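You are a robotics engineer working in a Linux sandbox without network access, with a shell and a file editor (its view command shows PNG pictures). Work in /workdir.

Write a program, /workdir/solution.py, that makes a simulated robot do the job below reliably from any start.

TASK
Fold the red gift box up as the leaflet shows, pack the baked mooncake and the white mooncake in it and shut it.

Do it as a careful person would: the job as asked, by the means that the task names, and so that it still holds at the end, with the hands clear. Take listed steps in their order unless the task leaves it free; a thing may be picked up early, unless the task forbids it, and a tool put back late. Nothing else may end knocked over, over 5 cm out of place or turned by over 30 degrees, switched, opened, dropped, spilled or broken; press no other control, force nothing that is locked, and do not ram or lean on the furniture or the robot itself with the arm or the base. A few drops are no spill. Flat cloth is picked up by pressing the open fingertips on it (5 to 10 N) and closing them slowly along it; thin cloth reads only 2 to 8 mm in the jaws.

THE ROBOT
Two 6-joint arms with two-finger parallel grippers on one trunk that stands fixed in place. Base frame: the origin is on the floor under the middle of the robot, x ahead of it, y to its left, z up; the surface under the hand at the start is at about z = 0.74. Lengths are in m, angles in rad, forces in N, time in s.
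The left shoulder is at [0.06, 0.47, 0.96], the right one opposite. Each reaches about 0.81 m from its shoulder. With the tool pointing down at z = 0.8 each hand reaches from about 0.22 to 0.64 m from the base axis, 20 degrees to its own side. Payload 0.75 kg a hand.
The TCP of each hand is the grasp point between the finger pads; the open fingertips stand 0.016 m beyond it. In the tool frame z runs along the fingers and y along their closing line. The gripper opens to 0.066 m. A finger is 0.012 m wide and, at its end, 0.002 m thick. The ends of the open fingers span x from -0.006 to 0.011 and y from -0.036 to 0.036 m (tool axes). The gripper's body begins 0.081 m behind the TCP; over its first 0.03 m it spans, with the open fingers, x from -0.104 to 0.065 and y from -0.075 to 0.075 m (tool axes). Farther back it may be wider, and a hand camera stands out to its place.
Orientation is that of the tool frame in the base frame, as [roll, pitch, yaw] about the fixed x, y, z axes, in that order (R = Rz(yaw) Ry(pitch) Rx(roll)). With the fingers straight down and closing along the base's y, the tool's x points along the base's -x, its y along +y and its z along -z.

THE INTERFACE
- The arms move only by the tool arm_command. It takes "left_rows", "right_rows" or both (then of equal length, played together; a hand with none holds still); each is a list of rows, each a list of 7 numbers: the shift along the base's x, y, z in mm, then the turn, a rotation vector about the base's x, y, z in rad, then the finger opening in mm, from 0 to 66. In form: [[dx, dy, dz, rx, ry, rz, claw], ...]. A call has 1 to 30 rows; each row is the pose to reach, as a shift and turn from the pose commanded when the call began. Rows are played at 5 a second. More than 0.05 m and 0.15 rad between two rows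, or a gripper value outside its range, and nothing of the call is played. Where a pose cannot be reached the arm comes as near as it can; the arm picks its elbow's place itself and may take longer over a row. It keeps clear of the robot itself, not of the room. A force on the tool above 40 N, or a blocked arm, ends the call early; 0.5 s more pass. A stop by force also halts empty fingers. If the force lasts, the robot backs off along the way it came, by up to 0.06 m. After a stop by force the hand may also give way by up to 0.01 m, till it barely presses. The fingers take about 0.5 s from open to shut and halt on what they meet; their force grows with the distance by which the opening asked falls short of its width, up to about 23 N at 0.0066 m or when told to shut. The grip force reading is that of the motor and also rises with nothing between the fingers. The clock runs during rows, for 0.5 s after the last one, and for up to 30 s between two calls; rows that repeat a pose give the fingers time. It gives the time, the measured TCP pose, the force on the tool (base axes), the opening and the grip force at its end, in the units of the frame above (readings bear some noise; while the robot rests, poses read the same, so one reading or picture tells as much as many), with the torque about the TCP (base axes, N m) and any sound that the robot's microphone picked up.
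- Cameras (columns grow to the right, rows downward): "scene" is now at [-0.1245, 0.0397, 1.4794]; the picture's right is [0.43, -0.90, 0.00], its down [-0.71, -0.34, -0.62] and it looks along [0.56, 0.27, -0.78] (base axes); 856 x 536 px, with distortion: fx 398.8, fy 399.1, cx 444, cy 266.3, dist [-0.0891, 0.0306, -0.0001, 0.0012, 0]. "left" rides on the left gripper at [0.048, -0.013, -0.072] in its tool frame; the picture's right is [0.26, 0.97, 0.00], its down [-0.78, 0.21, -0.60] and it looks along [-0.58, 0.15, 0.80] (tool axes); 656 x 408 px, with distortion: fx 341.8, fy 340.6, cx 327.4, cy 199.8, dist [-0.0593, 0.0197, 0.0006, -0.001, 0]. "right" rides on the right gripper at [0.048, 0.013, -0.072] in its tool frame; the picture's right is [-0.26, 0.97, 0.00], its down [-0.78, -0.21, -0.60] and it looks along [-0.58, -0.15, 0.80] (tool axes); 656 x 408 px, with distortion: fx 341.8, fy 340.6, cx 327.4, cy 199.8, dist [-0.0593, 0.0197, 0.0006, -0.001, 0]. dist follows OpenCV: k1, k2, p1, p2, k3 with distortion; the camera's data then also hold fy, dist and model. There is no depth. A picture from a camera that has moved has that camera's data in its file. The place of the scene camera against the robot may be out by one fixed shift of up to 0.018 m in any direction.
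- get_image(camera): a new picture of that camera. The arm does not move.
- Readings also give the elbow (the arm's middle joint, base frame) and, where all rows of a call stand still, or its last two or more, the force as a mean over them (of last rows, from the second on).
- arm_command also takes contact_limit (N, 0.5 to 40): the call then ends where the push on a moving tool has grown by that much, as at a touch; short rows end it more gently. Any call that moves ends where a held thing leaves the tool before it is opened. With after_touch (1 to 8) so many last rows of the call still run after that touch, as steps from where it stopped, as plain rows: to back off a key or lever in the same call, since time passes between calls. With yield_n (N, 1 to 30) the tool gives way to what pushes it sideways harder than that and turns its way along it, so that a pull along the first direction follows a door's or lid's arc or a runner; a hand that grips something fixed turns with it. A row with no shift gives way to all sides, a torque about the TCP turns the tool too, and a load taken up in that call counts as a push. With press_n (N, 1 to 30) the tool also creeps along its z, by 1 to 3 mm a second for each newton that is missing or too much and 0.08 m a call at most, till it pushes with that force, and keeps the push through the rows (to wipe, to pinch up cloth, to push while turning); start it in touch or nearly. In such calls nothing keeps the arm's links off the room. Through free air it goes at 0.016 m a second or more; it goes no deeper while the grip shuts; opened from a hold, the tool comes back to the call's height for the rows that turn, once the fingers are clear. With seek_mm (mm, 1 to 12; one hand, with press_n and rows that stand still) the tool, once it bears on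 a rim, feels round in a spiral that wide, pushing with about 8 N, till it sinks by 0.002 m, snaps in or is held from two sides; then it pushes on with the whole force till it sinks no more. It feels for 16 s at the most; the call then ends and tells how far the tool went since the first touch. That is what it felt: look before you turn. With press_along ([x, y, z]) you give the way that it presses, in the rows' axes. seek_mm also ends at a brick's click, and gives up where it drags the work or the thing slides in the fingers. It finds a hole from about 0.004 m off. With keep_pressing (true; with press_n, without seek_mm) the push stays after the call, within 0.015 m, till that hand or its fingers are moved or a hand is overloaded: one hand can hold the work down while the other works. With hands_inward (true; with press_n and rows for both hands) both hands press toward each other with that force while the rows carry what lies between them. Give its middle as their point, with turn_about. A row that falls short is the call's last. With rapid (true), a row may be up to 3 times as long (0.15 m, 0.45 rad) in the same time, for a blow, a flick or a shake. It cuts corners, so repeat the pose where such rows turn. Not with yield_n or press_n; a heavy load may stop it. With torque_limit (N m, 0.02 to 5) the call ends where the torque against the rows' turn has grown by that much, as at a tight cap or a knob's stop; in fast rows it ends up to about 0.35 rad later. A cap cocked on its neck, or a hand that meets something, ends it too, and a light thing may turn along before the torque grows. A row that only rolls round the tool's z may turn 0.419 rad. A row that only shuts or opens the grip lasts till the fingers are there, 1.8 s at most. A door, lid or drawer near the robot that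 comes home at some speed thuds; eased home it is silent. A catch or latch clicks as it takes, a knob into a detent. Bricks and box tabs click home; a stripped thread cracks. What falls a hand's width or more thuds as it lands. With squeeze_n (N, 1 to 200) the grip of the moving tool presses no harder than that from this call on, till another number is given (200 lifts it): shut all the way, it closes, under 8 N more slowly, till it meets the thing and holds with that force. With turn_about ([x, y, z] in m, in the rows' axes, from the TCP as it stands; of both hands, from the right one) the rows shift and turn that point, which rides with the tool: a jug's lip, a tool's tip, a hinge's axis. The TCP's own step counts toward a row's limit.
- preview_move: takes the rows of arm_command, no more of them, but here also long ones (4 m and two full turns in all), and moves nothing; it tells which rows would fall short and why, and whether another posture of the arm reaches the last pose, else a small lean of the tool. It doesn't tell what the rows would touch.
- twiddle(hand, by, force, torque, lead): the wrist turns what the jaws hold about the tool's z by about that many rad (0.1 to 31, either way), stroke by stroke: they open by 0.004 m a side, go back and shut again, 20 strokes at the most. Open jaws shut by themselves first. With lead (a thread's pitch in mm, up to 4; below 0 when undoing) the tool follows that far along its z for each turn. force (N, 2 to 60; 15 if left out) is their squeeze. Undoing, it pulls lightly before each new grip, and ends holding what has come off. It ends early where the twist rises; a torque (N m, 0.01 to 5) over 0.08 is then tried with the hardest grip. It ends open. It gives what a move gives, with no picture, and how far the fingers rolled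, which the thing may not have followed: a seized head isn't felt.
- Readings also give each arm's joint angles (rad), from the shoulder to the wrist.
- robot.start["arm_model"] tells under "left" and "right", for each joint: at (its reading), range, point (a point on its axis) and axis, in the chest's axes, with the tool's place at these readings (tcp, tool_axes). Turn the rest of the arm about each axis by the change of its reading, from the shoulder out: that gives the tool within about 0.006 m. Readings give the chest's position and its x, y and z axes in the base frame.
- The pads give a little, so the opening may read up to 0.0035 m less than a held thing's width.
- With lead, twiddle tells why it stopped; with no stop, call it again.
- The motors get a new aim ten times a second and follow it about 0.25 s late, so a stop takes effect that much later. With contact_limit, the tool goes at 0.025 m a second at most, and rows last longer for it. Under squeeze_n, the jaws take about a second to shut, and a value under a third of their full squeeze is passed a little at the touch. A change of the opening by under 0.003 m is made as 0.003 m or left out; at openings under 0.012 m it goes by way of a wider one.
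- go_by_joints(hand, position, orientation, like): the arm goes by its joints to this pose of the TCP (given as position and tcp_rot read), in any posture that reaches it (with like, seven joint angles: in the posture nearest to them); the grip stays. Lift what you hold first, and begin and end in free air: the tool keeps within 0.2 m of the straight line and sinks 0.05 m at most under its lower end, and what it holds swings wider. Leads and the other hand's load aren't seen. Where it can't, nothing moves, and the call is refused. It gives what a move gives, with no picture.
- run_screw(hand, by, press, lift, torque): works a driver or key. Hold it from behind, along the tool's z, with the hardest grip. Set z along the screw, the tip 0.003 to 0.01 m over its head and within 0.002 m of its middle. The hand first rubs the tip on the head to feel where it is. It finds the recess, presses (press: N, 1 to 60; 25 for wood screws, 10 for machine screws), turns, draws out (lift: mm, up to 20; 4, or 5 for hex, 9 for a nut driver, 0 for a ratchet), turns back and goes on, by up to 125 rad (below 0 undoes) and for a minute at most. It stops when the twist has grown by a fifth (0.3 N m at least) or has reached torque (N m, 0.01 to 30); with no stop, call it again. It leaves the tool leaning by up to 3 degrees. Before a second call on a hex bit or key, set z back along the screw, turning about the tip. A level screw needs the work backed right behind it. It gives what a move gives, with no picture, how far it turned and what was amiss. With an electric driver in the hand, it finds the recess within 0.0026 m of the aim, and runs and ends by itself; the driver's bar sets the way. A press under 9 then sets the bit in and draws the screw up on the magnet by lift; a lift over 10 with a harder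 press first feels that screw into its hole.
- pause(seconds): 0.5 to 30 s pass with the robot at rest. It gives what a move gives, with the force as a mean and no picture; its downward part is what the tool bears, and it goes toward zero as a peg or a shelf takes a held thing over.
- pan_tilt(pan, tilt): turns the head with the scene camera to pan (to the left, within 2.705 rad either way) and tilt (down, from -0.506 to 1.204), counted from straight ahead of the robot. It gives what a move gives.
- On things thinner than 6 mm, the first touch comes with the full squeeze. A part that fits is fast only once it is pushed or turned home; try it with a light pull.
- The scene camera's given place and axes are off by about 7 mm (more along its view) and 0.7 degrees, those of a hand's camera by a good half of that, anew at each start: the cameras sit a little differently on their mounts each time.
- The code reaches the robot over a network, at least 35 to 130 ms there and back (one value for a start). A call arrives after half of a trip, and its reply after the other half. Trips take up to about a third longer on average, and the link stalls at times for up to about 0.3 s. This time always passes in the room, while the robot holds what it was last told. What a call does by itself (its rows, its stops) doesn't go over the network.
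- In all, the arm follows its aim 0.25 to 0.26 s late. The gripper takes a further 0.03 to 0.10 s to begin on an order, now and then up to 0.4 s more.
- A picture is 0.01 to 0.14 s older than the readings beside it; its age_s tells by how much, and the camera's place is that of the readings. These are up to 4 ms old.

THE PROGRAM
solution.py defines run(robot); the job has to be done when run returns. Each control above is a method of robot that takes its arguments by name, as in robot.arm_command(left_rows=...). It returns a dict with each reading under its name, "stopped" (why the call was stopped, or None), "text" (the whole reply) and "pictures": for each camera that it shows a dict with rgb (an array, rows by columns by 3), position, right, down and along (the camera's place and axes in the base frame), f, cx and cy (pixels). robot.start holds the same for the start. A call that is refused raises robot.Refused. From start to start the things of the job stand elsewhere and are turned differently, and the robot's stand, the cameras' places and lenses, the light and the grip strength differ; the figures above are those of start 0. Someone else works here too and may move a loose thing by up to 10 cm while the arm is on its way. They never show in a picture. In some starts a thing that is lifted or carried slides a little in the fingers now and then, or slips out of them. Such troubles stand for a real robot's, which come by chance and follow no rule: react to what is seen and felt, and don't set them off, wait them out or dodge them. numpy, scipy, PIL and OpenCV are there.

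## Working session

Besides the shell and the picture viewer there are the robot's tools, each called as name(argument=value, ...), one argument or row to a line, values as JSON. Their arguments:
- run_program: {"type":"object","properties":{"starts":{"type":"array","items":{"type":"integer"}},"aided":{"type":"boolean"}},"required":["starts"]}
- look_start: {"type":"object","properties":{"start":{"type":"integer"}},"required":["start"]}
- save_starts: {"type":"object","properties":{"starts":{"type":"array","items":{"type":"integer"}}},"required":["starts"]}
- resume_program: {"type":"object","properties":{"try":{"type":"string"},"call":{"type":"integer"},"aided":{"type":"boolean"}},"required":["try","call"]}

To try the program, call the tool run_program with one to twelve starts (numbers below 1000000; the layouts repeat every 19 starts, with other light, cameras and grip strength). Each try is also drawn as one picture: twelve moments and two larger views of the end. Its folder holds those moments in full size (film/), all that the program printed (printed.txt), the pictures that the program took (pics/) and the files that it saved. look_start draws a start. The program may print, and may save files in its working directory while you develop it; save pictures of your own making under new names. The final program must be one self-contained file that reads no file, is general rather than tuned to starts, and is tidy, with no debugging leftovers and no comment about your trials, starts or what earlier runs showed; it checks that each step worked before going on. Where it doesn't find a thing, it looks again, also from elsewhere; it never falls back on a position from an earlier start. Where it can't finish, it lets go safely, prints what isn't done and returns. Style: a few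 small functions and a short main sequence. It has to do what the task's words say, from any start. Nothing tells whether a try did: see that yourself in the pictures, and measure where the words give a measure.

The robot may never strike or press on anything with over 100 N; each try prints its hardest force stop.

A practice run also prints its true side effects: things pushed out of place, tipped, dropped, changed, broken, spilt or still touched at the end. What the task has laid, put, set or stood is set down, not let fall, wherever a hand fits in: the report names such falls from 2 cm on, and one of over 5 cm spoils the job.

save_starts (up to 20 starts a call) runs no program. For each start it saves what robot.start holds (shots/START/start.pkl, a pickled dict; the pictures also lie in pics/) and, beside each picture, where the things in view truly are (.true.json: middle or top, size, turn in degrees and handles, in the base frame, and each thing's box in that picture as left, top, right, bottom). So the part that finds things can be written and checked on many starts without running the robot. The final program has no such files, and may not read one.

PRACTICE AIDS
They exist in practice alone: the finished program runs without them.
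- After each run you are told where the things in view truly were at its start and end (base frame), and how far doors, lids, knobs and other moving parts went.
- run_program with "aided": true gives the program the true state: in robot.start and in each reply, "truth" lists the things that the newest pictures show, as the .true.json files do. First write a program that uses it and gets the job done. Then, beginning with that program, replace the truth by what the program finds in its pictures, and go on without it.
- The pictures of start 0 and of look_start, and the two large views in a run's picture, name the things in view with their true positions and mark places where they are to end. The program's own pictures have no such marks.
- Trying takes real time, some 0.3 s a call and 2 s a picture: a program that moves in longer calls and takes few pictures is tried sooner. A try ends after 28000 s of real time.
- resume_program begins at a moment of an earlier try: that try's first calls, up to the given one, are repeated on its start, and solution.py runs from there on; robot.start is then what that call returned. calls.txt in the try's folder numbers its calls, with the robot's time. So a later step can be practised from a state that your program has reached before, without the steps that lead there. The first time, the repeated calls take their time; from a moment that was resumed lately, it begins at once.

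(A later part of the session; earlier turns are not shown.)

```bash
cd /workdir; cat dev/arm.py dev/world.py
```

```text
# ---------------------------------------------------------------- the arms
SHOULDER = {'left': np.array([60., 470, 960]), 'right': np.array([60., -470, 960])}
UPPER, FOREARM, HAND = np.array([59.55, 0, 300]), 300.0, 199.8
PLAY = np.array([4.8, 10.4, 7.8, 2, 2, 4]) / 1000          # rad that friction holds each joint back
GIVE = np.array([4, 2.6, 2.65, 11, 7, 20]) / 1000          # rad that it gives for each N m
DOWN = np.diag([-1., 1, -1])
TIP = np.array([3.7, 0, 16.3])                             # between the fingertips, in the tool's frame


class Trouble(Exception):
    """A step did not go as planned."""


def spin(axis, angle):
    return cv2.Rodrigues(axis * angle)[0]


def chain(side, q):
    """The tool's frame, and a point on each joint's axis and that axis."""
    waist = spin(Z, q[0])
    upper = waist @ spin(Y, q[1])
    fore = upper @ spin(Y, q[2])
    rolled = fore @ spin(Z, q[3])
    tool = rolled @ spin(Y, q[4]) @ spin(Z, q[5])
    shoulder = SHOULDER[side]
    elbow = shoulder + upper @ UPPER
    wrist = elbow + fore[:, 2] * FOREARM
    return (frame(tool, wrist + tool[:, 2] * HAND), np.array([shoulder, shoulder, elbow, wrist, wrist, wrist]),
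            np.array([Z, waist[:, 1], waist[:, 1], fore[:, 2], rolled[:, 1], tool[:, 2]]))


def joints(side, T):
    """The joint angles that put the tool there."""
    x, y, z = T[:3, 3] - T[:3, 2] * HAND - SHOULDER[side]
    upper, offset, out = np.linalg.norm(UPPER), np.arctan2(UPPER[0], UPPER[2]), np.hypot(x, y)
    bend = np.arccos(np.clip((out ** 2 + z ** 2 - upper ** 2 - FOREARM ** 2) / (2 * upper * FOREARM), -1, 1))
    q = [np.arctan2(y, x), np.arctan2(out, z) - np.arctan2(FOREARM * np.sin(bend), upper + FOREARM * np.cos(bend))
         - offset, bend + offset]
    M = (spin(Z, q[0]) @ spin(Y, q[1] + q[2])).T @ T[:3, :3]
    return np.array(q + [np.arctan2(M[1, 2], M[0, 2]), np.arccos(np.clip(M[2, 2], -1, 1)), np.arctan2(M[2, 1], -M[2, 0])])


def strain(side, T):
    """How near this pose takes the arm to its limits; from 1 on it is out of bounds."""
    _, shoulder, elbow, roll, pitch, turn = np.degrees(joints(side, T))
    return max((95 - elbow) / 55, (elbow - 120) / 40, (shoulder - 30) / 36, (abs(roll) - 70) / 60,
               (45 - pitch) / 30, (pitch - 90) / 30, (abs(turn) - 120) / 45, 0)


def give(side, q, push):
    """How far the joints give under the arm's own weight and while the fingertips push with this force."""
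    tool, points, axes = chain(side, q)
    torque = np.zeros(6)
    for force, place, count in ((-7.8 * Z, points[1:3].mean(0), 2), (-7.8 * Z, points[2:4].mean(0), 3),
                                (-8.8 * Z, apply(tool, (-10, 0, -110)), 6), (-push, apply(tool, TIP), 6)):
        torque[:count] += (axes * np.cross(place - points, force / 1000)).sum(1)[:count]
    return GIVE * torque


def between(side, A, B, share):
    """On the straight way from A to B, turned as the joints would turn it."""
    a, b = joints(side, A), joints(side, B)
    turn = rotvec(B[:3, :3] @ A[:3, :3].T)
    direct = np.linalg.norm(turn) < 0.3 and abs(a - b).max() < 1
    R = spin(turn, share) @ A[:3, :3] if direct else chain(side, a + (b - a) * share)[0][:3, :3]
    return frame(R, A[:3, 3] + (B[:3, 3] - A[:3, 3]) * share)


def apart(A, B):
    """Distance and angle (degrees) between two frames."""
    return np.linalg.norm(A[:3, 3] - B[:3, 3]), np.degrees(np.linalg.norm(rotvec(A[:3, :3] @ B[:3, :3].T)))


def wrapped(angle):
    return (angle + np.pi) % (2 * np.pi) - np.pi


class Arm:
    """One arm, driven in true poses: its errors of reading, its sag and its friction are allowed for."""
    MIDDLE = np.array([400, 150, TABLE])

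    def __init__(self, robot, side):
        self.robot, self.side = robot, side
        self.signs = np.array([-1, 1, 1, -1, 1, -1]) if side == 'left' else np.ones(6)
        self.error = np.zeros(12)          # of the six joints; shift and turn of the whole arm
        self.laden = False                 # whether it carries a cake
        self.lens = View(robot.start['pictures'][side])
        self.clicks = 0                    # heard while it moved
        self.take(robot.start)
        self.mount, self.mount_seen = inv(self.lens.pose) @ self.read, False      # the tool in the camera's frame
        self.command, self.aim, self.gap = self.read, self.read, round(self.opening)
        self.lead, self.trim, self.push = np.zeros(6), np.zeros(3), np.zeros(3)

    def take(self, reply):
        self.read = frame(Rotation.from_euler('xyz', reply[self.side + '_tcp_rot']).as_matrix(),
                          np.array(reply[self.side + '_position']) * 1000)
        self.q = np.delete(reply[self.side + '_joint angles'], 2) * self.signs
        self.q[:3] = joints(self.side, self.read)[:3]
        self.opening = reply[self.side + '_finger_gap'] * 1000
        self.reply = reply
        self.clicks += str(reply.get('heard')).count('click')

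    def pose(self, error=None):
        error = self.error if error is None else error
        return nudge(self.MIDDLE, error[6:]) @ chain(self.side, self.q + error[:6])[0]

    def motors(self, T):
        return joints(self.side, inv(nudge(self.MIDDLE, self.error[6:])) @ T) - self.error[:6]

    def view(self):
        """A new picture of this hand's camera, with the camera where it truly is."""
        view = View(self.robot.get_image(camera=self.side)['pictures'][self.side])
        mount = None if self.mount_seen else fit_fingers(view, self.mount, self.opening)
        if not self.mount_seen: print('mount',self.side,None if mount is None else (mount[:3,3]-self.mount[:3,3]))  #D
        if mount is not None:
            self.mount, self.mount_seen = mount, True
        view.pose = self.pose() @ inv(self.mount)
        return view

    def anchor(self, T):
        """Go there by the joints, which also makes the commanded pose known."""
        q = self.motors(T)
        self.aim, self.lead, self.push = T, np.zeros(6), np.zeros(3)
        self.command = chain(self.side, q - give(self.side, q, self.push))[0]
        self.take(self.robot.go_by_joints(
            hand=self.side, position=(self.command[:3, 3] / 1000).tolist(), like=np.insert(q * self.signs, 2, 0).tolist(),
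            orientation=Rotation.from_matrix(self.command[:3, :3]).as_euler('xyz').tolist()))

    def rows(self, steps):
        """Rows for these (pose, opening, push) steps, which become the arm's aim."""
        start, before, rows = self.command, self.motors(self.aim), []
        for self.aim, self.gap, self.push in steps:
            last, q = self.command, self.motors(frame(p=self.trim) @ self.aim)
            self.lead = np.clip(self.lead + 10 * wrapped(self.motors(self.aim) - before), -PLAY, PLAY)
            before = self.motors(self.aim)
            self.command = chain(self.side, q + self.lead - give(self.side, q, self.push))[0]
            count = int(max(np.divide(apart(last, self.command), (48, 8.2)))) + 1
            for T in (between(self.side, last, self.command, (i + 1) / count) for i in range(count)):
                rows.append([*map(float, T[:3, 3] - start[:3, 3]), *map(float, rotvec(T[:3, :3] @ start[:3, :3].T)),
                             float(np.clip(self.gap, 0, 66))])
        return rows

    def steps(self, path, pace):
        """The waypoints (pose[, opening[, push]]) cut into steps of at most pace mm."""
        steps, (A, a, f) = [], (self.aim, self.gap, self.push)
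        for B, b, g in ((*point, None, None)[:3] for point in path):
            b, g = a if b is None else b, np.zeros(3) if g is None else g
            turn = sum(apart(between(self.side, A, B, i / 4), between(self.side, A, B, (i + 1) / 4))[1] for i in range(4))
            count = int(max(apart(A, B)[0] + np.linalg.norm(g - f), turn * max(pace / 6.5, 1.2), abs(b - a) / 2) / pace) + 1
            steps += [(between(self.side, A, B, s), a + (b - a) * s, f + (g - f) * s) for s in np.arange(1, count + 1) / count]
            A, a, f = B, b, g
        return steps

    def halted(self):
        self.command, self.aim, self.lead, self.push = self.read, self.pose(), np.zeros(6), np.zeros(3)

    def follow(self, path, pace=8, **options):
        steps = self.steps(path, pace)
        while steps:
            self.take(self.robot.arm_command(**{self.side + '_rows': self.rows(steps[:26])}, **options))
            why = self.reply['stopped'] or 'out of reach' * ('out of reach' in self.reply['text'])
            if why:
                self.halted()
                if 'left the tool' not in why or self.laden:
                    raise Trouble(f'the {self.side} arm stopped short: {why}')
            steps = self.steps(steps[int(re.search(r'row (\d+)', why + ' row 26')[1]):], pace * 2) if why else steps[26:]

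    def go(self, T=None, gap=None, push=None, pace=30, **options):
        self.follow([(self.aim if T is None else T, gap, push)], pace, **options)

    def rise(self, height, gap=None):
        self.go(frame(p=Z * height) @ self.aim, gap, pace=min(30, height / 2))

    def insist(self, direction, most):
        """Push harder along this direction, with at most so many N, until the hand has got to its aim."""
        for _ in range(5):
            miss = (self.aim[:3, 3] - self.pose()[:3, 3]) @ direction
            more = min(0.9 * miss, most - self.push @ direction)
            if more < 1:
                break
            self.go(push=self.push + more * direction, pace=4)
        return miss

    def settle(self, within=0.7):
        """In free air: take out what is left between the aim and the pose."""
        for _ in range(4):
            aim, miss = self.aim, self.aim[:3, 3] - self.pose()[:3, 3]
            if not within < np.linalg.norm(miss) < 8:
                break
            self.trim = np.clip(self.trim + 0.4 * miss, -4, 4)
            self.aim = self.pose()
            self.go(aim)


def lean(azimuth, tilt, heading):
    """A hand whose closing line heads that way when upright, leaning back toward the azimuth (all in degrees)."""
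    return rot(rot(Z, azimuth) @ Y, tilt) @ rot(Z, heading - 90) @ DOWN


def fingertip(R, point, finger=0, gap=0):
    """The pose with this finger's tip (+1, -1; 0: between both) over the point and its lowest corner at that height."""
    corners = [(x, s * (gap / 2 + y), 0) for x in (-5, 5) for y in (0, 2) for s in ((finger,) if finger else (1, -1))]
    offset = R @ (TIP + Y * finger * gap / 2)
    offset[2] = ((TIP + corners) @ R[2]).min()
    return frame(R, point - offset)


def block(*spans):
    """Points on a grid that fills these (from, to) spans."""
    axes = [np.linspace(a, b, int(abs(b - a) / 16) + 2) for a, b in spans]
    return np.stack(np.meshgrid(*axes), -1).reshape(-1, 3)


BODY = np.vstack([block((-22, 22), (-75, 75), (-69, -100)), block((45, 65), (-25, 25), (-68, -100)),
                  block((-108, -22), (-22, 22), (-89, -124)), block((-30, 30), (-32, 32), (-115, -215))])
FINGER = np.array([(x, y, TIP[2] - d) for d in np.arange(0, 85, 6) for x in (-1.3 - 0.345 * d, 3.7, 8.75 + 0.2 * d)
                   for y in (0.09 * d, 2 + 0.46 * d)])


def hull(T, gap, pad=0):
    """Points on the hand; its body may be padded."""
    body = BODY + pad * np.sign(BODY - (0, 0, -100))
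    return apply(T, np.vstack([body] + [(FINGER + Y * gap / 2) * (1, s, 1) for s in (1, -1)]))

# ---------------------------------------------------------------- what is known
CAKES, CAKE_RADIUS, CAKE_HEIGHT = ('baked', 'white'), 27.5, 31.0
PLATFORM = (182, 872)                      # the robot's own platform lies nearer and lower than this


class World:
    """The arms and the box, with one joint estimate of the arms' errors and the box's place."""
    ARM_SPREAD = np.r_[np.radians([0.8, 0.8, 0.8, 2.5, 3, 4]), 7, 7, 7, np.radians([0.4, 0.4, 0.4])]
    JITTER = np.r_[[0.45] * 3, [0.002] * 3]

    def __init__(self, robot):
        self.robot = robot
        self.arms = self.left, self.right = Arm(robot, 'left'), Arm(robot, 'right')
        self.state = np.zeros(27)
        self.left.error, self.right.error, self.place = self.state[:12], self.state[12:24], self.state[24:]
        self.spread = np.diag(np.r_[self.ARM_SPREAD, self.ARM_SPREAD, 0, 0, 0] ** 2)
        self.angles = {name: 0.0 for name in PANELS}
        self.doubt = {}                    # of the hinges that have been bent, in degrees
        self.cakes, self.packed = {}, {}   # the cakes on the table; those in the box, in its frame
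        self.edge = 250.0                  # how far ahead the table begins
        self.scene_shift = np.zeros(3)     # the error of the scene camera's place
        self.astray = False                # whether the last picture showed the box out of its place

    def other(self, arm):
        return self.right if arm is self.left else self.left

    def clicks(self):
        return self.left.clicks + self.right.clicks

    def box(self, place=None):
        x, y, yaw = self.place if place is None else place
        return frame(spin(Z, yaw), (x, y, TABLE))

    def panel(self, name, changed=()):
        return self.box() @ fold({**self.angles, **dict(changed)})[name]

    def hinge(self, name, changed=()):
        """A frame on this hinge: x leads away from it in the parent's plane, z is the parent's inward normal."""
        parent, point, away, _ = PANELS[name]
        return self.panel(parent, changed) @ frame(np.array([(*away, 0), np.cross(Z, (*away, 0)), Z]).T, (*point, CARD / 2))

    def loosen(self, shift, turn):
        """The box may have moved by about so many mm and degrees."""
        self.spread[24:, 24:] += np.diag([shift, shift, np.radians(turn)]) ** 2

    def expect(self, name, angle, doubt):
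        self.angles[name] = angle
        self.doubt = {n: d for n, d in {**self.doubt, name: doubt}.items() if d}

    def look(self, arm, *unsure):
        """Update the estimate from this hand's picture, seeking the unsure hinges anew; the first one must show."""
        view, part = arm.view(), slice(0, 12) if arm is self.left else slice(12, 24)

        def seen(state):
            return arm.mount @ inv(arm.pose(state[part])) @ self.box(state[24:])

        box, G = seen(self.state), np.zeros((6, 27))
        for i in range(27):
            change = seen(self.state + 1e-4 * np.eye(27)[i]) @ inv(box)
            G[:, i] = np.r_[apply(change, PIVOT) - PIVOT, rotvec(change[:3, :3])] / 1e-4
        spread = G @ self.spread @ G.T + np.diag(self.JITTER ** 2)
        fit = find_edges(view, box, spread, self.angles, self.doubt, unsure)
        self.misfit = misfit(view, *((fit.box, fit.angles) if fit else (box, self.angles)))  #D
        self.astray = (fit is None or fit.share < 0.5) and misfit(view, box, self.angles) > 0.035
        DEBUG(self, arm, view, box, fit, spread, unsure)  #D
        if fit is None or fit.count < 40 or fit.share < 0.62 or not arm.mount_seen:
            return False
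        vague = [n for n in unsure if sum(fit.support[m] for m in family([n])) < 12 or fit.doubt[n] > 2.5]
        if unsure and unsure[0] in vague:
            return False
        if np.linalg.norm(fit.step[:3]) > 10 and fit.step @ inv(spread) @ fit.step > 40:
            print('   surprise',fit.step[:3])  #D
            self.loosen(25, 5)
            spread = G @ self.spread @ G.T + np.diag(self.JITTER ** 2)
        gain = self.spread @ G.T @ inv(spread)
        self.state += gain @ fit.step
        self.spread -= gain @ (spread - fit.spread) @ gain.T
        self.angles.update({name: angle for name, angle in fit.angles.items() if name not in vague})
        self.doubt.update({name: max(doubt, 1.5) for name, doubt in fit.doubt.items() if name not in vague})
        return True

    def check(self, arm):
        """A last look before a hand comes down on the box."""
        if not self.look(arm) and self.astray:
            raise Trouble('the box is not where it was')

    def viewpoints(self, arm, names):
        """Poses of this hand from which these panels show their angles well, the best first."""
        target = np.mean([apply(self.panel(n), (*np.mean(PANELS[n][3], 0), 0)) for n in names], 0)
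        other, near = hull(self.other(arm).aim, self.other(arm).gap, 10), 160 + min(6 * np.sqrt(self.spread[24, 24]), 130)
        obstacles, views = np.vstack([self.obstacles(), other]), []
        for distance in near + np.array([0, 50, 120, 200, 290]):
            turns = [lean(bearing(SHOULDER[arm.side] - target), tilt, heading) for tilt in (5, 30) for heading in range(0, 360, 30)]
            aside = apply(inv(arm.mount), np.array([0, -0.15, 1]) * distance)
            if len(views) < 14:
                views += self.rank([Move(arm, [(frame(R, target - R @ aside), 66)], distance / 500) for R in turns], obstacles)
        for view in views:
            T = view.path[0][0]
            box = arm.mount @ inv(T) @ self.box()
            hands = apply(arm.mount @ inv(T), np.vstack([hull(T, 66), other]))
            panels, points, pixels, normals = box_edges(arm.lens, box, self.angles, masked=False)
            clear = cKDTree(arm.lens.pixels(hands[hands[:, 2] > 15])).query(pixels)[0] > 20
            worth = [min(clear[~np.isin(panels, family(set(names) - {'bottom'}))].sum(), 150) / 3]
            for name in set(names) - {'bottom'}:
                turned = apply(box, carry(fold({**self.angles, name: self.angles[name] + 1}), panels, points))
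                worth.append(np.minimum(abs(((arm.lens.pixels(turned) - pixels) * normals).sum(1)), 1.5)[clear].sum())
            view.penalty += view.cost / 2 + sum(apart(arm.aim, T)) / 600 + sum(20 / (value + 1) for value in worth)
        return [view.path[0][0] for view in sorted(views, key=lambda view: view.penalty)]

    def tour(self, arm, names, count, step=35):
        """Take the hand to so many viewpoints, one after the other, that differ by this many degrees."""
        visited = []
        for T in self.viewpoints(arm, names or ['bottom']):
            if len(visited) < count and all(apart(T, A)[1] > step for A in visited):
                visited.append(T)
                self.travel(arm, T, 66)
                yield T

    def inspect(self, arm, *names):
        """Find the box's place and measure these hinges, from several places if need be."""
        if not names and self.look(arm):
            return
        for _ in self.tour(arm, names, 4):
            if self.look(arm, *[name for name in names if name != 'bottom']):
                return
            self.loosen(6, 3)
        raise Trouble(f"cannot make out the box's {' and '.join(names) or 'place'}")

    def calibrate(self, arm):
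        """Look at the box from many sides, which shows the errors of this arm."""
        self.park(self.other(arm))
        self.inspect(arm, 'bottom')
        seen = [self.look(arm) for _ in self.tour(arm, (), 5, 45)]
        print('calib',arm.side,seen,np.degrees(arm.error[:6]),arm.error[6:9],self.place[:2],'%.1f'%np.degrees(self.place[2]),tstr(arm.reply))  #D
        if not all(seen[-1:]) or sum(seen) < len(seen) / 2:
            raise Trouble(f'the {arm.side} hand does not see the box')

    def scenes(self):
        """Pictures of the scene camera with both hands out of the way; the head turns for each further one."""
        for arm in self.arms:
            self.park(arm)
        for pan in (None, -0.1, 0.8, 0.4):
            if pan is not None:
                self.robot.pan_tilt(pan=pan, tilt=0.9)
            view = View(self.robot.get_image(camera='scene')['pictures']['scene'])
            view.pose[:3, 3] += self.scene_shift
            yield view

    def survey(self):
        """Find the box and the loose cakes anew."""
        place, cakes = None, {name: None for name in CAKES if name not in self.packed}
        for view in self.scenes():
            place = place or search_box(view, self.angles)
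            cakes = {name: search_cake(view, name == 'baked', Arm.MIDDLE * (1, 0, 1), 450) if cake is None else cake
                     for name, cake in cakes.items()}
            if place and all(cake is not None for cake in cakes.values()):
                break
        self.cakes = {name: cake for name, cake in cakes.items() if cake is not None}
        print('survey',place,cakes)  #D
        if not place:
            raise Trouble('cannot find the box')
        self.place[:] = place
        self.loosen(18, 4)

    def card(self):
        """Points all over the card, in the box's frame, and the panel of each."""
        names = np.array(list(PANELS))[CHART[SURFACE[:, 1] + 250, SURFACE[:, 0] + 250]]
        return names, carry(fold(self.angles), names, SURFACE + Z * CARD / 2)

    def obstacles(self, spare=()):
        """Points on the cakes and on the raised panels, except the spared ones."""
        names, card = self.card()
        return np.vstack([apply(self.box(), card[(card[:, 2] > 8) & ~np.isin(names, spare)]), np.zeros((1, 3))]
                         + [cake + CAKE for cake in self.cakes.values()]
                         + [apply(self.box(), cake + CAKE) for cake in self.packed.values()])

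    def cost(self, arm, poses, obstacles):
        """How awkward these (pose, opening) pairs are for the arm; from 1 on they cannot be used."""
        costs = [strain(arm.side, pose[0]) for pose in poses]
        if max(costs) >= 1:
            return max(costs) + 10
        for T, gap, *_ in poses:
            x, y, z = (points := hull(T, gap)).T
            room = min(obstacles.query(points, distance_upper_bound=20)[0].min(), z[:len(BODY)].min() - TABLE,
                       np.maximum(x - PLATFORM[0], z - PLATFORM[1]).min() + 4, self.beyond(points).min())
            costs.append(max(16 - room, 0) / 12)
        return max(costs) + 0.1 * np.mean(costs) - 0.1

    def beyond(self, points):
        """How far these points keep from what stands around the free part of the table."""
        x, y, z = np.moveaxis(points, -1, 0)
        return np.minimum(np.max([self.edge + 310 + np.minimum(0.5 * (z - TABLE), 70) - x, y - 120, z - 1020], 0),
                          np.max([self.edge + 170 - x, 430 - y, z - 1020], 0))

    def rank(self, options, obstacles):
        """The usable ones of these moves, the least awkward first."""
        tree = cKDTree(obstacles)
        moves = [SimpleNamespace(**{**vars(move), 'cost': self.cost(move.arm, sample(move.path), tree)}) for move in options]
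        return sorted((move for move in moves if move.cost < 1), key=lambda move: move.cost + move.penalty)

    def travel(self, arm, T, gap=None, spare=()):
        """Take the hand there by a way that keeps clear of everything."""
        gap, other = arm.gap if gap is None else gap, self.other(arm)
        obstacles = cKDTree(np.vstack([self.obstacles(spare), hull(other.aim, other.gap, 6)]))

        def lifted(A, height):
            return frame(p=Z * max(TABLE + height - A[2, 3], 0)) @ A

        def awkward(way):
            poses = [(between(arm.side, A, B, share), max(gap, arm.gap)) for A, B in zip([arm.aim] + way, way)
                     for share in np.linspace(0, 1, 3 + int(apart(A, B)[0] / 20 + apart(A, B)[1] / 10))[1:-1]]
            return self.cost(arm, poses, obstacles)

        ways = [[T]] + [[lifted(arm.aim, height), *via, lifted(T, height), T]
                        for via in ([], [REST[arm.side]]) for height in (90, 130, 180, 250)]
        enough = max(0.6, self.cost(arm, [(arm.aim, arm.gap), (T, gap)], obstacles) + 0.05)
        way = next((way for way in ways if awkward(way) < enough), None) or min(ways, key=awkward)
        arm.follow([(A, gap) for A in way], 40)

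    def park(self, arm):
        if apart(arm.aim, REST[arm.side])[0] > 20:
            self.travel(arm, REST[arm.side])


def sample(path):
    return path[::len(path) // 6 + 1] + path[-1:] * (len(path) > 5)


SURFACE = np.array([(x, y, 0) for x in range(-132, 133, 6) for y in range(-160, 240, 6) if CHART[y + 250, x + 250] >= 0])
CAKE = np.array([(r * np.cos(a), r * np.sin(a), z) for a in np.arange(0, 6.28, 0.3)
                 for r, z in ((CAKE_RADIUS, 8), (CAKE_RADIUS, 19), (CAKE_RADIUS, CAKE_HEIGHT), (13, CAKE_HEIGHT))])
REST = {'left': frame(lean(0, 0, 60), (290, 370, 930)), 'right': frame(lean(0, 0, 120), (290, -270, 930))}
```

```bash
cd /workdir; cat dev/steps.py
```

```text
# ---------------------------------------------------------------- folding
WORK_X, NEAREST_X, ONE_HAND_Y, TWO_HANDS_Y, LID_Y = 405, 385, 160, 50, -70      # where the box lies for each kind of work
# How far the free edge is from the crease, where along it a finger may go, where the other hand may hold the card,
# where the box lies meanwhile, the angle to bend it to, and the angle that must stay.
FLAPS = {
    'side': (50.5, (0, -18, 18, -36, 36), [(0, -20), (0, -36), (0, 20), (0, 36)], TWO_HANDS_Y, 162, 87),
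    'top': (55, (0, -15, 15)),
    'front': (106.2, (0, -15, 15), [(0, 15), (0, 0), (0, 28)], TWO_HANDS_Y, 88, 30),
    'wing': (42.1, (0,), [(-10, 150), (-30, 150), (-10, 125), (-10, 175), (-40, 125)], LID_Y, 160, 90),
    'flap': (42.1, (0, -40, 40), [(45, 160), (-45, 160), (35, 150), (-35, 150)], LID_Y, 95, 42),
}
BOTTOM_SPOTS = [(0, 15), (0, 5), (0, 25)]
# A spot on the blank's edge, the point of its long axis about which a push there turns it, and what must lie flat.
SHOVES = [((66, 215), -57, ('back', 186.1)), ((77, -138), 121, ('front', 106.2))]


def bearing(vector):
    return np.degrees(np.arctan2(vector[1], vector[0]))


def raised(T, height):
    return frame(p=Z * height) @ T


def Move(arm, path, penalty=0.0, **details):
    return SimpleNamespace(arm=arm, path=path, penalty=penalty, **details)


def holds(world, spots):
    """Ways of pressing the card down at one of these spots."""
    moves = []
    for arm, (rank, spot) in product(world.arms, enumerate(spots)):
        point = apply(world.box(), (*spot, CARD)[:3])
        home = bearing(SHOULDER[arm.side] - point)
        for azimuth, tilt in product(home + np.array([-50, -25, 0, 25, 50]), (15, 30, 40, 47)):
            moves.append(Move(arm, [(fingertip(lean(azimuth, tilt, azimuth + 90), point), 0)], 0.05 * rank, point=point))
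    return moves


def pair(world, moves, spare, holders, what):
    """The best of these moves together with a way for the other hand to hold the box."""
    obstacles, pairs = world.obstacles(), []
    usable = {arm: world.rank([holder for holder in holders if holder.arm is not arm], obstacles) for arm in world.arms}
    for move in world.rank([move for move in moves if usable[move.arm]], world.obstacles(spare))[:30]:
        if pairs and move.cost + move.penalty > pairs[0][0]:
            break
        swept = np.vstack([hull(T, gap, 6) for T, gap, *_ in move.path[::len(move.path) // 8 + 1]])
        for holder in world.rank(usable[move.arm], np.vstack([obstacles, swept]))[:1]:
            lever = abs(np.cross(holder.point - move.point, move.line)[2]) if hasattr(move, 'line') else 0
            pairs.append((move.cost + move.penalty + 0.7 * holder.cost ** 2 + holder.penalty + lever / 100, move, holder))
            pairs.sort(key=lambda pair: pair[0])
    if not pairs:
        raise Trouble(f'no room to {what}')
    return pairs[0][1:]


def hold(world, move, force=15):
    T, gap = move.path[0]
    world.travel(move.arm, raised(T, 25), gap)
    world.check(move.arm)
    move.arm.follow([(T,), (T, gap, -Z * force)], 7)
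    world.loosen(2, 1)


def placed(places, points):
    """Points of the box's frame as they lie with the box at each of these places (x, y, yaw)."""
    x, y, z = np.transpose(points)
    flat = (x + 1j * y) * np.exp(1j * places[:, 2:]) + places[:, :1] + 1j * places[:, 1:2]
    return np.stack([flat.real, flat.imag, TABLE + z + 0 * flat.real], -1)


def crowding(world, places):
    """How far the box would stray from the free part of the table at each of these places."""
    points = placed(places, carry(fold(world.angles), OUTLINE[0][::5], OUTLINE[1][::5]))
    room = np.min([world.beyond(points) - 24, points[..., 0] - 120]
                  + [np.linalg.norm((points - cake)[..., :2], axis=2) - CAKE_RADIUS - 15 for cake in world.cakes.values()], (0, 2))
    return np.maximum(-room, 0)


def berths(world, wish):
    """Places to which the box might be dragged, and how crowded the way to each is."""
    shifts = np.array([(0, 0, 0), *product(range(-180, 181, 9), range(-280, 281, 14), [0])], float)
    shifts[1:, :2] += (wish - world.place[:2] + (4.5, 7)) % (9, 14) - (4.5, 7)
    return world.place + shifts, sum(crowding(world, world.place + share * shifts) for share in (0.33, 0.66))


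def drag(world, goal):
    """Slide the box to this place under pressed fingertips."""
    spots = [(0, 0), (0, 30), (0, -30)] + [(0, 149)] * int(world.angles['back'] < 4) + [(0, -46, 54)] * bool(world.packed)
    shift = np.r_[goal[:2] - world.place[:2], 0]
    moves = [move for move in world.rank(holds(world, spots), world.obstacles(['front', 'top', 'inner'] * bool(world.packed)))
             if move.point[0] + min(shift[0], 0) > world.edge + 25]
    for move in moves:
        move.path = [(frame(p=share * shift) @ move.path[0][0], 0) for share in np.linspace(0, 1, 4)]
        move.penalty += move.cost / 2
    move = best(world, moves, world.obstacles(list(PANELS)), 'slide the box')
    arm = move.arm
    world.park(world.other(arm))
    hold(world, move, 13)
    arm.go(move.path[-1][0], push=-13 * Z, pace=12)
    lag = (arm.aim - arm.pose())[:3, 3] * (1, 1, 0)
    arm.follow([(frame(p=lag) @ arm.aim, None, -13 * Z), (frame(p=lag / 2) @ arm.aim,)], 7)
    arm.rise(70)
    world.loosen(2 + np.linalg.norm(shift) / 20, 2)
    world.place[:] = goal
    world.inspect(arm)
    print('   drag',shift[:2],goal[:2],'%.1f'%np.degrees(goal[2]),'->',world.place[:2],'%.1f'%np.degrees(world.place[2]),tstr(arm.reply)[-28:])  #D


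def swung(places, pivot, turn):
    """These places of the box after it has turned by so many degrees about a point of its long axis."""
    after = places + (0, 0, np.radians(turn))
    after[:, :2] += (placed(places, [(0, pivot, 0)]) - placed(after, [(0, pivot, 0)]))[:, 0, :2]
    return after


def shoves(world, place, spot, pivot, turn):
    """The usable ways for shut fingertips to slide on the table and push this spot of the blank's edge round."""
    stages, moves = [(0, 20)] + [(turn * share, 5) for share in np.linspace(0, 1, 6)], []
    points = [placed(swung(place[None], pivot, angle), [spot + room * np.sign(spot[0]) * X])[0, 0] for angle, room in stages]
    for arm, swing, more, roll in product(world.arms, (0, -45, 45), (0, 12), (90, 30, 150)):
        homes = [SHOULDER[arm.side] - point for point in points]
        turns = [lean(bearing(home) + swing, np.interp(np.hypot(*home[:2]), (480, 690), (3, 30)) + more, bearing(home) + roll)
                 for home in homes]
        moves.append(Move(arm, [(fingertip(R, point), 0) for R, point in zip(turns, points)], abs(swing) / 300))
    return world.rank(moves, world.obstacles())


def shove(world, move, spot, pivot, turn):
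    NOTE('shove', move)  #D
    arm, path = move.arm, [T for T, _ in move.path]
    world.park(world.other(arm))
    hold(world, move, 5)
    arm.follow([(T, 0, -5 * Z) for T in path[1:]], 8)
    lag = (arm.aim - arm.pose())[:3, 3] * (1, 1, 0)
    arm.follow([(frame(p=lag) @ arm.aim, None, -5 * Z), (raised(arm.aim, 8),)], 7)
    arm.rise(80)
    goal=swung(world.place[None], pivot, turn)[0]  #D
    world.place[:] = swung(world.place[None], pivot, turn)[0]
    world.loosen(4 + abs(turn) / 5, 2 + abs(turn) / 10)
    world.inspect(arm)
    print('   shove',spot,'%.0f'%turn,'lag',lag[:2],goal[:2],'%.1f'%np.degrees(goal[2]),'->',world.place[:2],'%.1f'%np.degrees(world.place[2]),tstr(arm.reply)[-28:])  #D


def turn_box(world, wish, askew):
    """One step toward turning the box square: a shove at one of its ends, or a drag that makes room for one."""
    places, crowd = berths(world, wish)
    distance, options = np.linalg.norm((places - world.place)[:, :2], axis=1), []
    for ((x, y), pivot, panel), most in product(SHOVES, (50, 35, 20)):
        if abs(slope(world, *panel)) > 12:
            continue
        turn = -np.clip(askew, -most, most)
        spot = np.array([x * np.sign(turn * y), y, 0])
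        cost = crowd + (50 + 0.3 * distance) * (distance > 0) - 3 * abs(turn)
        for share in (0, 0.4, 0.8, 1.1):
            after = swung(places, pivot, share * turn)
            finger = placed(after, [spot + np.sign(spot[0]) * X * (5 if share else 20)])[:, 0]
            reach = np.min([np.linalg.norm((finger - shoulder)[:, :2], axis=1) for shoulder in SHOULDER.values()], 0)
            stray = np.max([max(world.edge + 18, 222) - finger[:, 0], 80 - world.beyond(finger), reach - 670, 260 - reach,
                            world.edge + 70 - after[:, 0], 0 * reach], 0)
            cost = cost + crowding(world, after) ** 2 / 10 + 10 * stray
        cost += 0.15 * np.linalg.norm(after[:, :2] - wish, axis=1)
        options += [(cost[i], i, spot, pivot, turn) for i in cost.argsort()[:8]]
    for cost, i, *how in sorted(options, key=lambda option: option[0]):
        for move in shoves(world, places[i], *how):
            print('  turn plan %.0f'%cost,places[i][:2]-world.place[:2],how)  #D
            return drag(world, places[i]) if distance[i] else shove(world, move, *how)
    raise Trouble('no room to turn the box')


def slide(world, y):
    """Bring the box, square to the robot, to this distance to the left."""
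    wish = np.array([max(WORK_X, world.edge + 100), y])
    drags = 0
    for _ in range(24):
        askew = np.degrees(wrapped(world.place[2]))
        if abs(askew) > 8 and any(abs(slope(world, *panel)) <= 12 for *_, panel in SHOVES):
            turn_box(world, wish, askew)
            continue
        places, crowd = berths(world, wish)
        cost = (np.linalg.norm((places[:, :2] - wish) * (1.3, 1), axis=1) + crowd + crowding(world, places) ** 2 / 5
                + 6 * np.maximum(max(world.edge + 95, NEAREST_X) - places[:, 0], 0))
        if cost[0] < cost.min() + 18 + 5 * drags:
            return
        drag(world, places[cost.argmin()])
        drags += 1
    raise Trouble('the box does not slide')


def station(world, y, plan):
    """Slide the box to this distance to the left, and on from there till the hands have room; gives their moves."""
    def awkward(place):
        here, world.place[:] = world.place.copy(), place
        try:
            return max(move.cost for move in plan())
        except Trouble:
            return 2
        finally:
            world.place[:] = here

    slide(world, y)
    for bearable in (0.9, 0.96, 1):
        with suppress(Trouble):
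            moves = plan()
            if max(move.cost for move in moves) < bearable:
                NOTE('', *moves)  #D
                return moves
        places = world.place + sorted(product((0, -16, 16, -32, 32), (0, -28, 28, -56, 56), [0]), key=np.linalg.norm)
        costs = []
        for place in places[1:][(crowding(world, places) < 18)[1:] & (places[1:, 0] > world.edge + 80)]:
            costs.append((awkward(place), *place))
            if costs[-1][0] < 0.78:
                break
        if costs and min(costs)[0] < awkward(world.place) - 0.05:
            drag(world, np.array(min(costs)[1:]))
    return plan()


def best(world, moves, obstacles, what):
    moves = world.rank(moves, obstacles)
    if not moves:
        raise Trouble(f'no room to {what}')
    return moves[0]


def on_flap(hinge, length, how, angle, gap=66, bite=0.0):
    """The pose with the finger at the lower edge of a flap at this angle, its tip reaching so far past that edge."""
    R, finger, along = how
    out, up = rot(-Y, angle) @ X, rot(-Y, angle) @ Z
    face = unit(hinge[:3, :3].T @ R @ (0, finger * 0.09, -1) * (1, 0, 1))
    point = length * out - CARD / 2 * up + along * Y - bite * (face if face[0] < out[0] else out)
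    return fingertip(R, apply(hinge, point), finger, gap)


def arc(hinge, length, how, start, end):
    """The way of a finger that pushes a flap over by its face."""
    path = []
    for angle in np.linspace(start, end, int((end - start) / 7) + 2):
        bite = max(np.clip(length * np.sin(np.radians(start)) - 1, 0, 12), np.interp(angle, (45, 75), (0, 12)))
        push = rot(-Y, angle) @ (-np.interp(angle, (30, 70), (5, 0)), 0, min(0.3 * (angle - start), 0.08 * angle))
        gap = np.interp(angle, (15, 55, 140), (66, 30, 24))
        path.append((on_flap(hinge, length, how, angle, gap, bite), gap, hinge[:3, :3] @ push))
    return path


def sweeps(world, name, length, alongs, end):
    hinge, moves = world.hinge(name), []
    out, side = hinge[:3, 0], hinge[:3, 1]
    for arm, along, tilt, slant, finger in product(world.arms, alongs, (10, 18), range(-40, 41, 10), (1, -1)):
        how = rot(side, tilt) @ rot(out, slant) @ lean(0, 0, bearing(finger * out)), finger, along
        if strain(arm.side, fingertip(how[0], hinge[:3, 3])) < 1.2:
            moves.append(Move(arm, arc(hinge, length, how, slope(world, name, length), end), abs(slant) / 150, how=how,
                              point=apply(hinge, along * Y), line=out))
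    return moves


def slope(world, name, length):
    """The angle at which a flap's far edge stands, seen from its hinge; there may be more creases between."""
    _, hinge, away, _ = PANELS[name]
    x, y = np.add(hinge, np.multiply(away, length - 2))
    last = list(PANELS)[CHART[int(y) + 250, int(x) + 250]]
    out, _, up = apply(inv(world.hinge(name)) @ world.panel(last), (x, y, CARD / 2))
    return np.degrees(np.arctan2(up, out))


def pinch(hinge, length, how, angle, slack):
    """The pose and opening with one fingertip on the card behind a crease and the other at the flap's edge."""
    slant, finger, along = how
    out, side = hinge[:3, 0], hinge[:3, 1]
    pin = np.array([length - 63, along, CARD / 2])
    span = rot(-Y, angle) @ (length + slack, along, 0.5 - CARD / 2) - pin
    gap = min(np.linalg.norm(span), 66)
    R = rot(side, -np.degrees(np.arctan2(span[2], span[0]))) @ rot(out, slant) @ lean(0, 0, bearing(finger * out))
    return fingertip(R, apply(hinge, pin), -finger, gap), gap


def prise(world, name, length, alongs):
    """Pin the card with one finger, nip the edge of a flat flap with the other and tip it up, so that it stays ajar."""
    def plan():
        moves = [Move(arm, [pinch(world.hinge(name), length, how, angle, 3) for angle in (0, 38)], abs(how[0]) / 100, how=how)
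                 for arm, how in product(world.arms, product(range(-36, 37, 12), (1, -1), alongs))]
        return [best(world, moves, world.obstacles(family([name])), 'lift the ' + name)]

    def at(angle, slack):
        return pinch(world.hinge(name), length, move.how, angle, slack)[0]

    move, = station(world, ONE_HAND_Y, plan)
    arm, press = move.arm, -30 * Z
    world.park(world.other(arm))
    world.travel(arm, raised(at(0, 3), 40), 66)
    world.inspect(arm)
    arm.go(raised(at(0, 3), 4), pace=15)
    arm.settle()
    arm.follow([(at(0, 3),), (at(0, 3), 66, press)], 8)
    arm.follow([(at(0, -1), 42, press)] * 2, 13, squeeze_n=8 if name in ('top', 'flap') else 6.5)
    g0=arm.opening  #D
    rep(world,arm,'     0',move.how[1])  #D
    for g in ((3,7,12,20),(29,38)):
        arm.follow([(at(angle, -1), 42, press) for angle in g], 8)
< truncated lines 301-382 >
...= world.angles[side]
    for angle in np.linspace(start - 15, end, int((end - start) / 9) + 3):
        tipped = np.interp(angle, (start - 15, start + 10), (now, min(now, 82))) if inside else np.interp(angle, (110, end), (now, 91))
        clear = np.interp(angle, (start - 15, start + (5 if inside else 60)), (6, 0))
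        path.append(straddle(world.hinge(name, {side: tipped}), *how, angle, inside, clear))
    return path


def turn_ear(world, arm, name, how, end, inside):
    path = round_corner(world, name, how, world.angles[name], end, inside)
    (T, gap), rest, side = path[0], 0.56 * end, PANELS[name][0]
    world.travel(arm, raised(T, 45), gap)
    arm.go(T, pace=12)
    arm.follow(path, 6, squeeze_n=10)
    rep(world,arm,'   in')  #D
    world.robot.pause(seconds=2)
    world.expect(side, min(world.angles[side], 82) if inside else 90, 4)
    arm.follow(round_corner(world, name, how, rest - 5, end, inside)[::-1], 12, squeeze_n=200)
    arm.rise(45, 66)
    world.expect(name, rest, 6)
    world.loosen(2, 1)


def fold_ear(world, name):
    """Bend an ear in against a finger inside its side, then pinch it flat to the side, so that it stays turned in."""
    x, y = np.sign(PANELS[name][1]) * (-1, 1)
    spots = [(40 * x, 20 * y), (40 * x, -20 * y), (0, -30 * y), (45 * x, 62 * y)]

    def plan():
        hinge, moves = world.hinge(name), []
        for arm, finger, turn, tilt in product(world.arms, (1, -1), (-50, 0, 50), (0, 10, 18, 26)):
            how = lean(bearing(SHOULDER[arm.side] - hinge[:3, 3]) + turn, tilt, 0)[:, 2], finger
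            path = [straddle(hinge, *how, *stage, 0) for stage in ((-15, 1), (45, 1), (100, 1), (35, 0), (165, 0))]
            moves.append(Move(arm, path, 4 * (1 - abs(how[0] @ hinge[:3, 1])), how=how))
        return pair(world, moves, [name, PANELS[name][0]], holds(world, spots), 'fold the ' + name)

    for _ in range(4):
        move, holder = station(world, TWO_HANDS_Y, plan)
        arm = move.arm
        world.park(arm)
        hold(world, holder, 15)
        world.travel(arm, raised(move.path[0][0], 55), 66)
        world.check(arm)
        if world.angles[name] < 40:
            turn_ear(world, arm, name, move.how, 100, True)
            world.look(arm)
            print(name,'seen %.1f'%world.angles[name],tstr(arm.reply))  #D
        turn_ear(world, arm, name, move.how, 165, False)
        world.inspect(arm, name)
        holder.arm.rise(40)
        print(name,'seen %.1f'%world.angles[name],tstr(arm.reply))  #D
        if world.angles[name] > 72:
            return
    raise Trouble(f'the {name} does not stay in')


def roll_over(world, how, upright, end):
    """The way of a fingertip that rolls the front wall up and over while the other finger comes down behind it."""
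    slant, finger, along = how
    hinge, path = world.hinge('front'), []
    out, side = hinge[:3, 0], hinge[:3, 1]
    front, bent = world.angles['front'], world.angles['top'] + world.angles['inner']
    stages = [(a, bent, 3 * (a - front) / (upright - front)) for a in np.arange(front - 8, upright, 8)]
    stages += [(upright, b, min(3 + (b - bent) / 10, 5)) for b in np.linspace(bent, end, int((end - bent) / 11) + 2)]
    for front, bent, force in stages:
        top, total = np.interp(bent, (0, 105, 152, 180), (0, 92, 95, 58)), front + bent
        panel = world.box() @ fold({'front': front, 'top': top, 'inner': bent - top})['inner']
        tilt = np.interp(total, (60, 180, 250), (30, 15, 0))
        R = rot(side, tilt) @ rot(out, slant) @ lean(0, 0, bearing(finger * out))
        tip = apply(panel, (along, -109.6 - np.interp(total, (60, 150, 230), (44, 41, 38)), 0))
        points = apply(inv(panel), tip + (FINGER - TIP) * (1, -finger, 1) @ R.T)
        tip -= panel[:3, 2] * points[abs(points[:, 1] + 134) < 25, 2].max()
        gap = (CARD / 2 + np.interp(total, (170, 210), (8, 0)) - (tip - hinge[:3, 3]) @ out) / np.cos(np.radians(tilt))
        gap = np.clip(gap, 45 if total < 180 else 0, 66)
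        push = panel[:3, 2] * max(force, 0)
        push = push * (total < 235) - out * (push @ out) * (180 < total < 235)
        path.append((frame(R, tip - R @ (TIP - Y * finger * gap / 2)), gap, push))
    return path


def pinch_wall(world, arm, R):
    """Squeeze the foot of the inner wall out to the slots, rocking the hand to ease the tabs along and in."""
    def astride(gap, height, tilt=0):
        return fingertip(rot(world.box()[:3, 0], tilt) @ R, apply(world.box(), (0, gap / 2 - 53, height)))

    arm.follow([(astride(31, 5), 31, -10 * Z)] * 2 + [(astride(31, 9), 31)], 5, squeeze_n=8)
    print(' seat',fine(arm.reply))  #D
    arm.follow([(astride(max(gap + 5, 9), 9), gap) for gap in (24, 21, 18, 15, 12, 9, 6, 0, 0, 0)], 8, squeeze_n=200)
    print(' shut',arm.opening,fine(arm.reply))  #D
    for tilt in (6, -6, 4, -7):
        arm.follow([(astride(9, 9, tilt), 0)] * 2, 4)
        print(' tilt',tilt,arm.opening,fine(arm.reply),arm.clicks)  #D
    arm.go(astride(9, 9, -3), 30, squeeze_n=200)
    arm.go(astride(9, 70), 30, pace=15)
    print(' open',fine(arm.reply))  #D
    top = fingertip(R, apply(world.box(), (0, -46, 54)))
    arm.go(raised(top, 10), 0)
    arm.settle()
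    arm.follow([(top,), (top, 0, -24 * Z), (top, 0, -24 * Z)], 6)
    print(' press',fine(arm.reply),arm.clicks)  #D
    arm.rise(40)


def lock_front(world):
    """Roll the front wall over its ears and press it down until both its tabs click into the bottom."""
    wall, clicks = family(['front']), world.clicks()

    def plan():
        moves = [Move(arm, roll_over(world, (slant, finger, 0), 90, 180), abs(slant) / 100, how=(slant, finger, 0))
                 for arm, slant, finger in product(world.arms, range(-30, 31, 10), (1, -1))]
        return pair(world, moves, wall + ['fear+', 'fear-'], holds(world, [(0, 30), (0, 40), (0, 20)]), 'lock the front wall')

    for _ in range(4):
        move, holder = station(world, TWO_HANDS_Y, plan)
        arm, R = move.arm, move.path[-1][0][:3, :3]
        world.park(arm)
        hold(world, holder, 15)
        if world.angles['front'] < 75:
            world.travel(arm, frame(p=12 * world.hinge('front')[:3, 0] + 30 * Z) @ move.path[0][0], 66)
            world.check(arm)
            path = roll_over(world, move.how, 90, 150)
            arm.go(*path[0], pace=12)
            arm.follow(path, 6, squeeze_n=10)
            print(' rolled',fine(arm.reply))  #D
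        else:
            world.travel(arm, fingertip(R, apply(world.box(), (0, -40, 70))), 40)
        pinch_wall(world, arm, R)
        holder.arm.rise(70)
        world.loosen(3, 1)
        locked = world.clicks() >= clicks + 2
        for name, angle in zip(wall + ['side+', 'side-', 'fear+', 'fear-'], (89.5, 85, 94, 91, 91, 89.6, 89.6)):
            world.expect(name, angle, 0 if locked else 3)
        if locked:
            return world.inspect(arm)
        world.inspect(arm, *wall)
    raise Trouble('the front wall does not lock')


def lid_angles(world, total):
    """The back wall's and the lid's angles when the lid is pushed to this angle to the table."""
    back = min(total - max(world.angles['lid'], 0), 89)
    return {'back': back, 'lid': total - back}


def touching(world, name, angles, R, spot, finger=0, gap=0):
    """The pose with this fingertip at a spot of the lid or flap, and the finger just touching its outside."""
    panel, ends = world.panel(name, angles), np.array(PANELS[name][3])[:, 1]
    T = frame(R, apply(panel, (0, spot, 0)) - R @ (TIP + Y * finger * gap / 2))
    _, along, depth = apply(inv(panel), hull(T, gap)[len(BODY):]).T
    return frame(p=-panel[:3, 2] * depth[(ends.min() < along) & (along < ends.max() + 2)].max()) @ T, gap


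def push_lid(world, move, holder):
    (T, gap), behind = move.path[0], world.box()[:3, 1]
    world.park(move.arm)
    hold(world, holder, 20)
    world.travel(move.arm, frame(p=40 * behind) @ T, gap)
    move.arm.go(frame(p=12 * behind) @ T, pace=15)
    move.arm.settle()
    move.arm.follow(move.path, 8)
    rep(world,move.arm,' in')  #D


def wing_grips(world):
    moves = []
    for arm, (s, wing), flip, tilt in product(world.arms, ((1, 'wing+'), (-1, 'wing-')), (0, 180), (0, 15, -15)):
        R = world.panel(wing)[:3, :3] @ rot(Z, tilt) @ rot(Y, -90 * s) @ rot(Z, 90 + flip)
        points = [apply(world.panel(wing, {'back': angle}), (103 * s, 153, CARD / 2)) for angle in range(0, 49, 8)]
        moves.append(Move(arm, [(frame(R, point - R @ TIP), 24) for point in points], abs(tilt) / 100))
    return pair(world, moves, family(['back']), holds(world, BOTTOM_SPOTS), 'lift the lid')


def lift_lid(world):
    """Take the flat lid by a wing and lift it so far that a finger gets under it afterwards."""
    move, holder = station(world, LID_Y, lambda: wing_grips(world))
    arm, path = move.arm, [T for T, _ in move.path]
    world.park(arm)
    hold(world, holder, 15)
    world.travel(arm, raised(path[0], 45), 24)
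    arm.go(path[0], pace=10)
    arm.follow([(path[0], 0)] * 3, 20, squeeze_n=8)
    arm.follow([(T,) for T in path[1:]], 8)
    print('   lifted',arm.opening,tstr(arm.reply))  #D
    arm.follow([(path[4],), (path[2],), (path[2], 24), (path[2],), (raised(path[2], 60),)], 12, squeeze_n=200)
    world.expect('back', 14, 6)
    return holder.arm


def lid_pushes(world):
    totals = np.linspace(world.angles['back'] + world.angles['lid'], 99, 16)
    moves = [Move(arm, [touching(world, 'lid', lid_angles(world, total),
                                 world.box()[:3, :3] @ lean(azimuth, 49 - total / 7, azimuth + flip), 188) for total in totals],
                  abs(azimuth - 90) / 200) for arm, azimuth, flip in product(world.arms, (70, 90, 110, 130), (90, -90))]
    return pair(world, moves, family(['back']), holds(world, BOTTOM_SPOTS), 'raise the back wall')


def stand_back(world):
    """Push the lid at its far end until the back wall stands against its ears."""
    move, holder = station(world, LID_Y, lambda: lid_pushes(world))
    push_lid(world, move, holder)
    world.robot.pause(seconds=3)
    move.arm.follow(move.path[:4:-1], 15)
    move.arm.go(frame(p=55 * world.box()[:3, 1]) @ move.arm.aim, pace=15)
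    world.expect('back', 42, 6)
    return holder.arm


def raise_back(world):
    for _ in range(6):
        if world.angles['back'] > 30:
            return
        arm = lift_lid(world) if slope(world, 'back', 145) < 8 else stand_back(world)
        arm.rise(70)
        world.expect('lid', 1, 4)
        world.loosen(3, 1)
        world.inspect(arm, 'back', 'lid')
        print('back seen',astr(world.angles),'|',tstr(arm.reply))  #D
    raise Trouble('the back wall does not stay up')


def astride_lid(world, how, total):
    """One fingertip on the lid at this angle; once the lid is low enough, the other one backs the box from behind."""
    slant, finger = how
    R = world.box()[:3, :3] @ rot(X, -np.interp(total, (148, 184), (41, 6.5))) @ rot(Y, slant) @ lean(0, 0, -90 * finger)
    spot, gap = np.interp(total, (148, 184), (158.5, 163.5)), np.interp(total, (45, 105), (0, 63))
    return touching(world, 'lid', lid_angles(world, total), R, spot, finger, gap)


def together(world, *moves):
    """Play equally many (pose, opening, push) steps with both arms."""
    reply = world.robot.arm_command(**{arm.side + '_rows': arm.rows(steps) for arm, steps in moves})
    for arm, _ in moves:
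        arm.take(reply)
        if reply['stopped']:
            arm.halted()
    if reply['stopped']:
        raise Trouble(f"the arms stopped short: {reply['stopped']}")


def tuck_flap(world, move, helper, R):
    """Bend the flap in against the finger behind the box, and lead its edge down behind the front wall."""
    arm, behind, force = move.arm, world.box()[:3, 1], 5.0

    def on_flap(total, flap):
        return touching(world, 'flap', {**lid_angles(world, total), 'flap': flap}, R, 226)

    def both(*stages):
        together(world, (arm, [(*astride_lid(world, move.how, total), -4 * Z - push * behind) for total, _, push in stages]),
                 (helper, [(*on_flap(total, flap), push * behind) for total, flap, push in stages]))
        rep(world,helper,' %d %d %.0f'%tuple(stages[-1]))  #D

    flap = world.angles['flap']
    over = on_flap(147, flap - 25)[0]
    helper.follow([(helper.aim,), (frame(p=8 * Z - 45 * behind) @ helper.aim,), (frame(p=-35 * behind) @ over,), (over,)], 14)
    both(*np.linspace((147, flap - 20, 0), (148, 80, 3), 8))
    both(*np.linspace((148, 80, 3), (148, 118, force), 6))
    for _ in range(5):
        miss = (helper.aim - helper.pose() - arm.aim + arm.pose())[:3, 3] @ behind
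        if miss < 1.5:
            break
        force += min(miss / 2, 3)
        both(*[(148, 118, force)] * 2)
    both(*np.linspace((148, 118, force), (157, 112, force), 6))
    both(*np.linspace((157, 112, force), (157, 75, 0), 3))
    helper.go(frame(p=30 * Z - 30 * behind) @ helper.aim, pace=15)


def lid_closers(world):
    totals = np.linspace(min(world.angles['back'] + world.angles['lid'], 140), 146, 16)
    moves = [Move(arm, [astride_lid(world, how, total) for total in totals], abs(how[0]) / 100, how=how)
             for arm, how in product(world.arms, product((0, -12, 12), (1, -1)))]
    point = apply(world.box(), (0, -46, 54.3))
    holders = [Move(arm, [(fingertip(world.box()[:3, :3] @ lean(-90, tilt, 0), point), 0)], (58 - tilt) / 20)
               for arm, tilt in product(world.arms, (58, 53, 48))]
    move = best(world, moves, world.obstacles(list(PANELS)), 'shut the lid')
    holders = [holder for holder in holders if holder.arm is not move.arm]
    return move, best(world, holders, world.obstacles(list(PANELS)), 'hold the box')


def lower_lid(world):
    """Push the lid down; the other hand first holds the front wall, then tucks the flap in behind it."""
    move, holder = station(world, LID_Y, lambda: lid_closers(world))
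    arm = move.arm
    push_lid(world, move, holder)
    tuck_flap(world, move, holder.arm, holder.path[0][0][:3, :3])
    rep(world,arm,' alone')  #D
    arm.follow([(*astride_lid(world, move.how, total), -6 * Z) for total in np.linspace(157, 180, 5)], 5)
    rep(world,arm,' down')  #D
    arm.follow([(frame(p=up * Z + back * world.box()[:3, 1]) @ arm.aim, 66) for up, back in ((10, 10), (60, 20), (100, 40))], 10)
    for name, angle in (('back', 88), ('lid', 95), ('flap', 84), ('wing+', 96), ('wing-', 96), ('bear+', 90), ('bear-', 90)):
        world.expect(name, angle, 2)
    world.loosen(5, 2)
    world.park(arm)
    return holder.arm


def shut_lid(world):
    for _ in range(4):
        arm = lower_lid(world)
        world.robot.pause(seconds=5)
        world.inspect(arm, 'lid')
        print('shut',astr(world.angles),'|',fine(arm.reply,('back','lid','flap','wing+','wing-','bear+','bear-','front')))  #D
        if world.angles['back'] + world.angles['lid'] > 174:
            return
        world.inspect(arm, 'back', 'lid', 'flap')
    raise Trouble('the lid does not stay shut')
```

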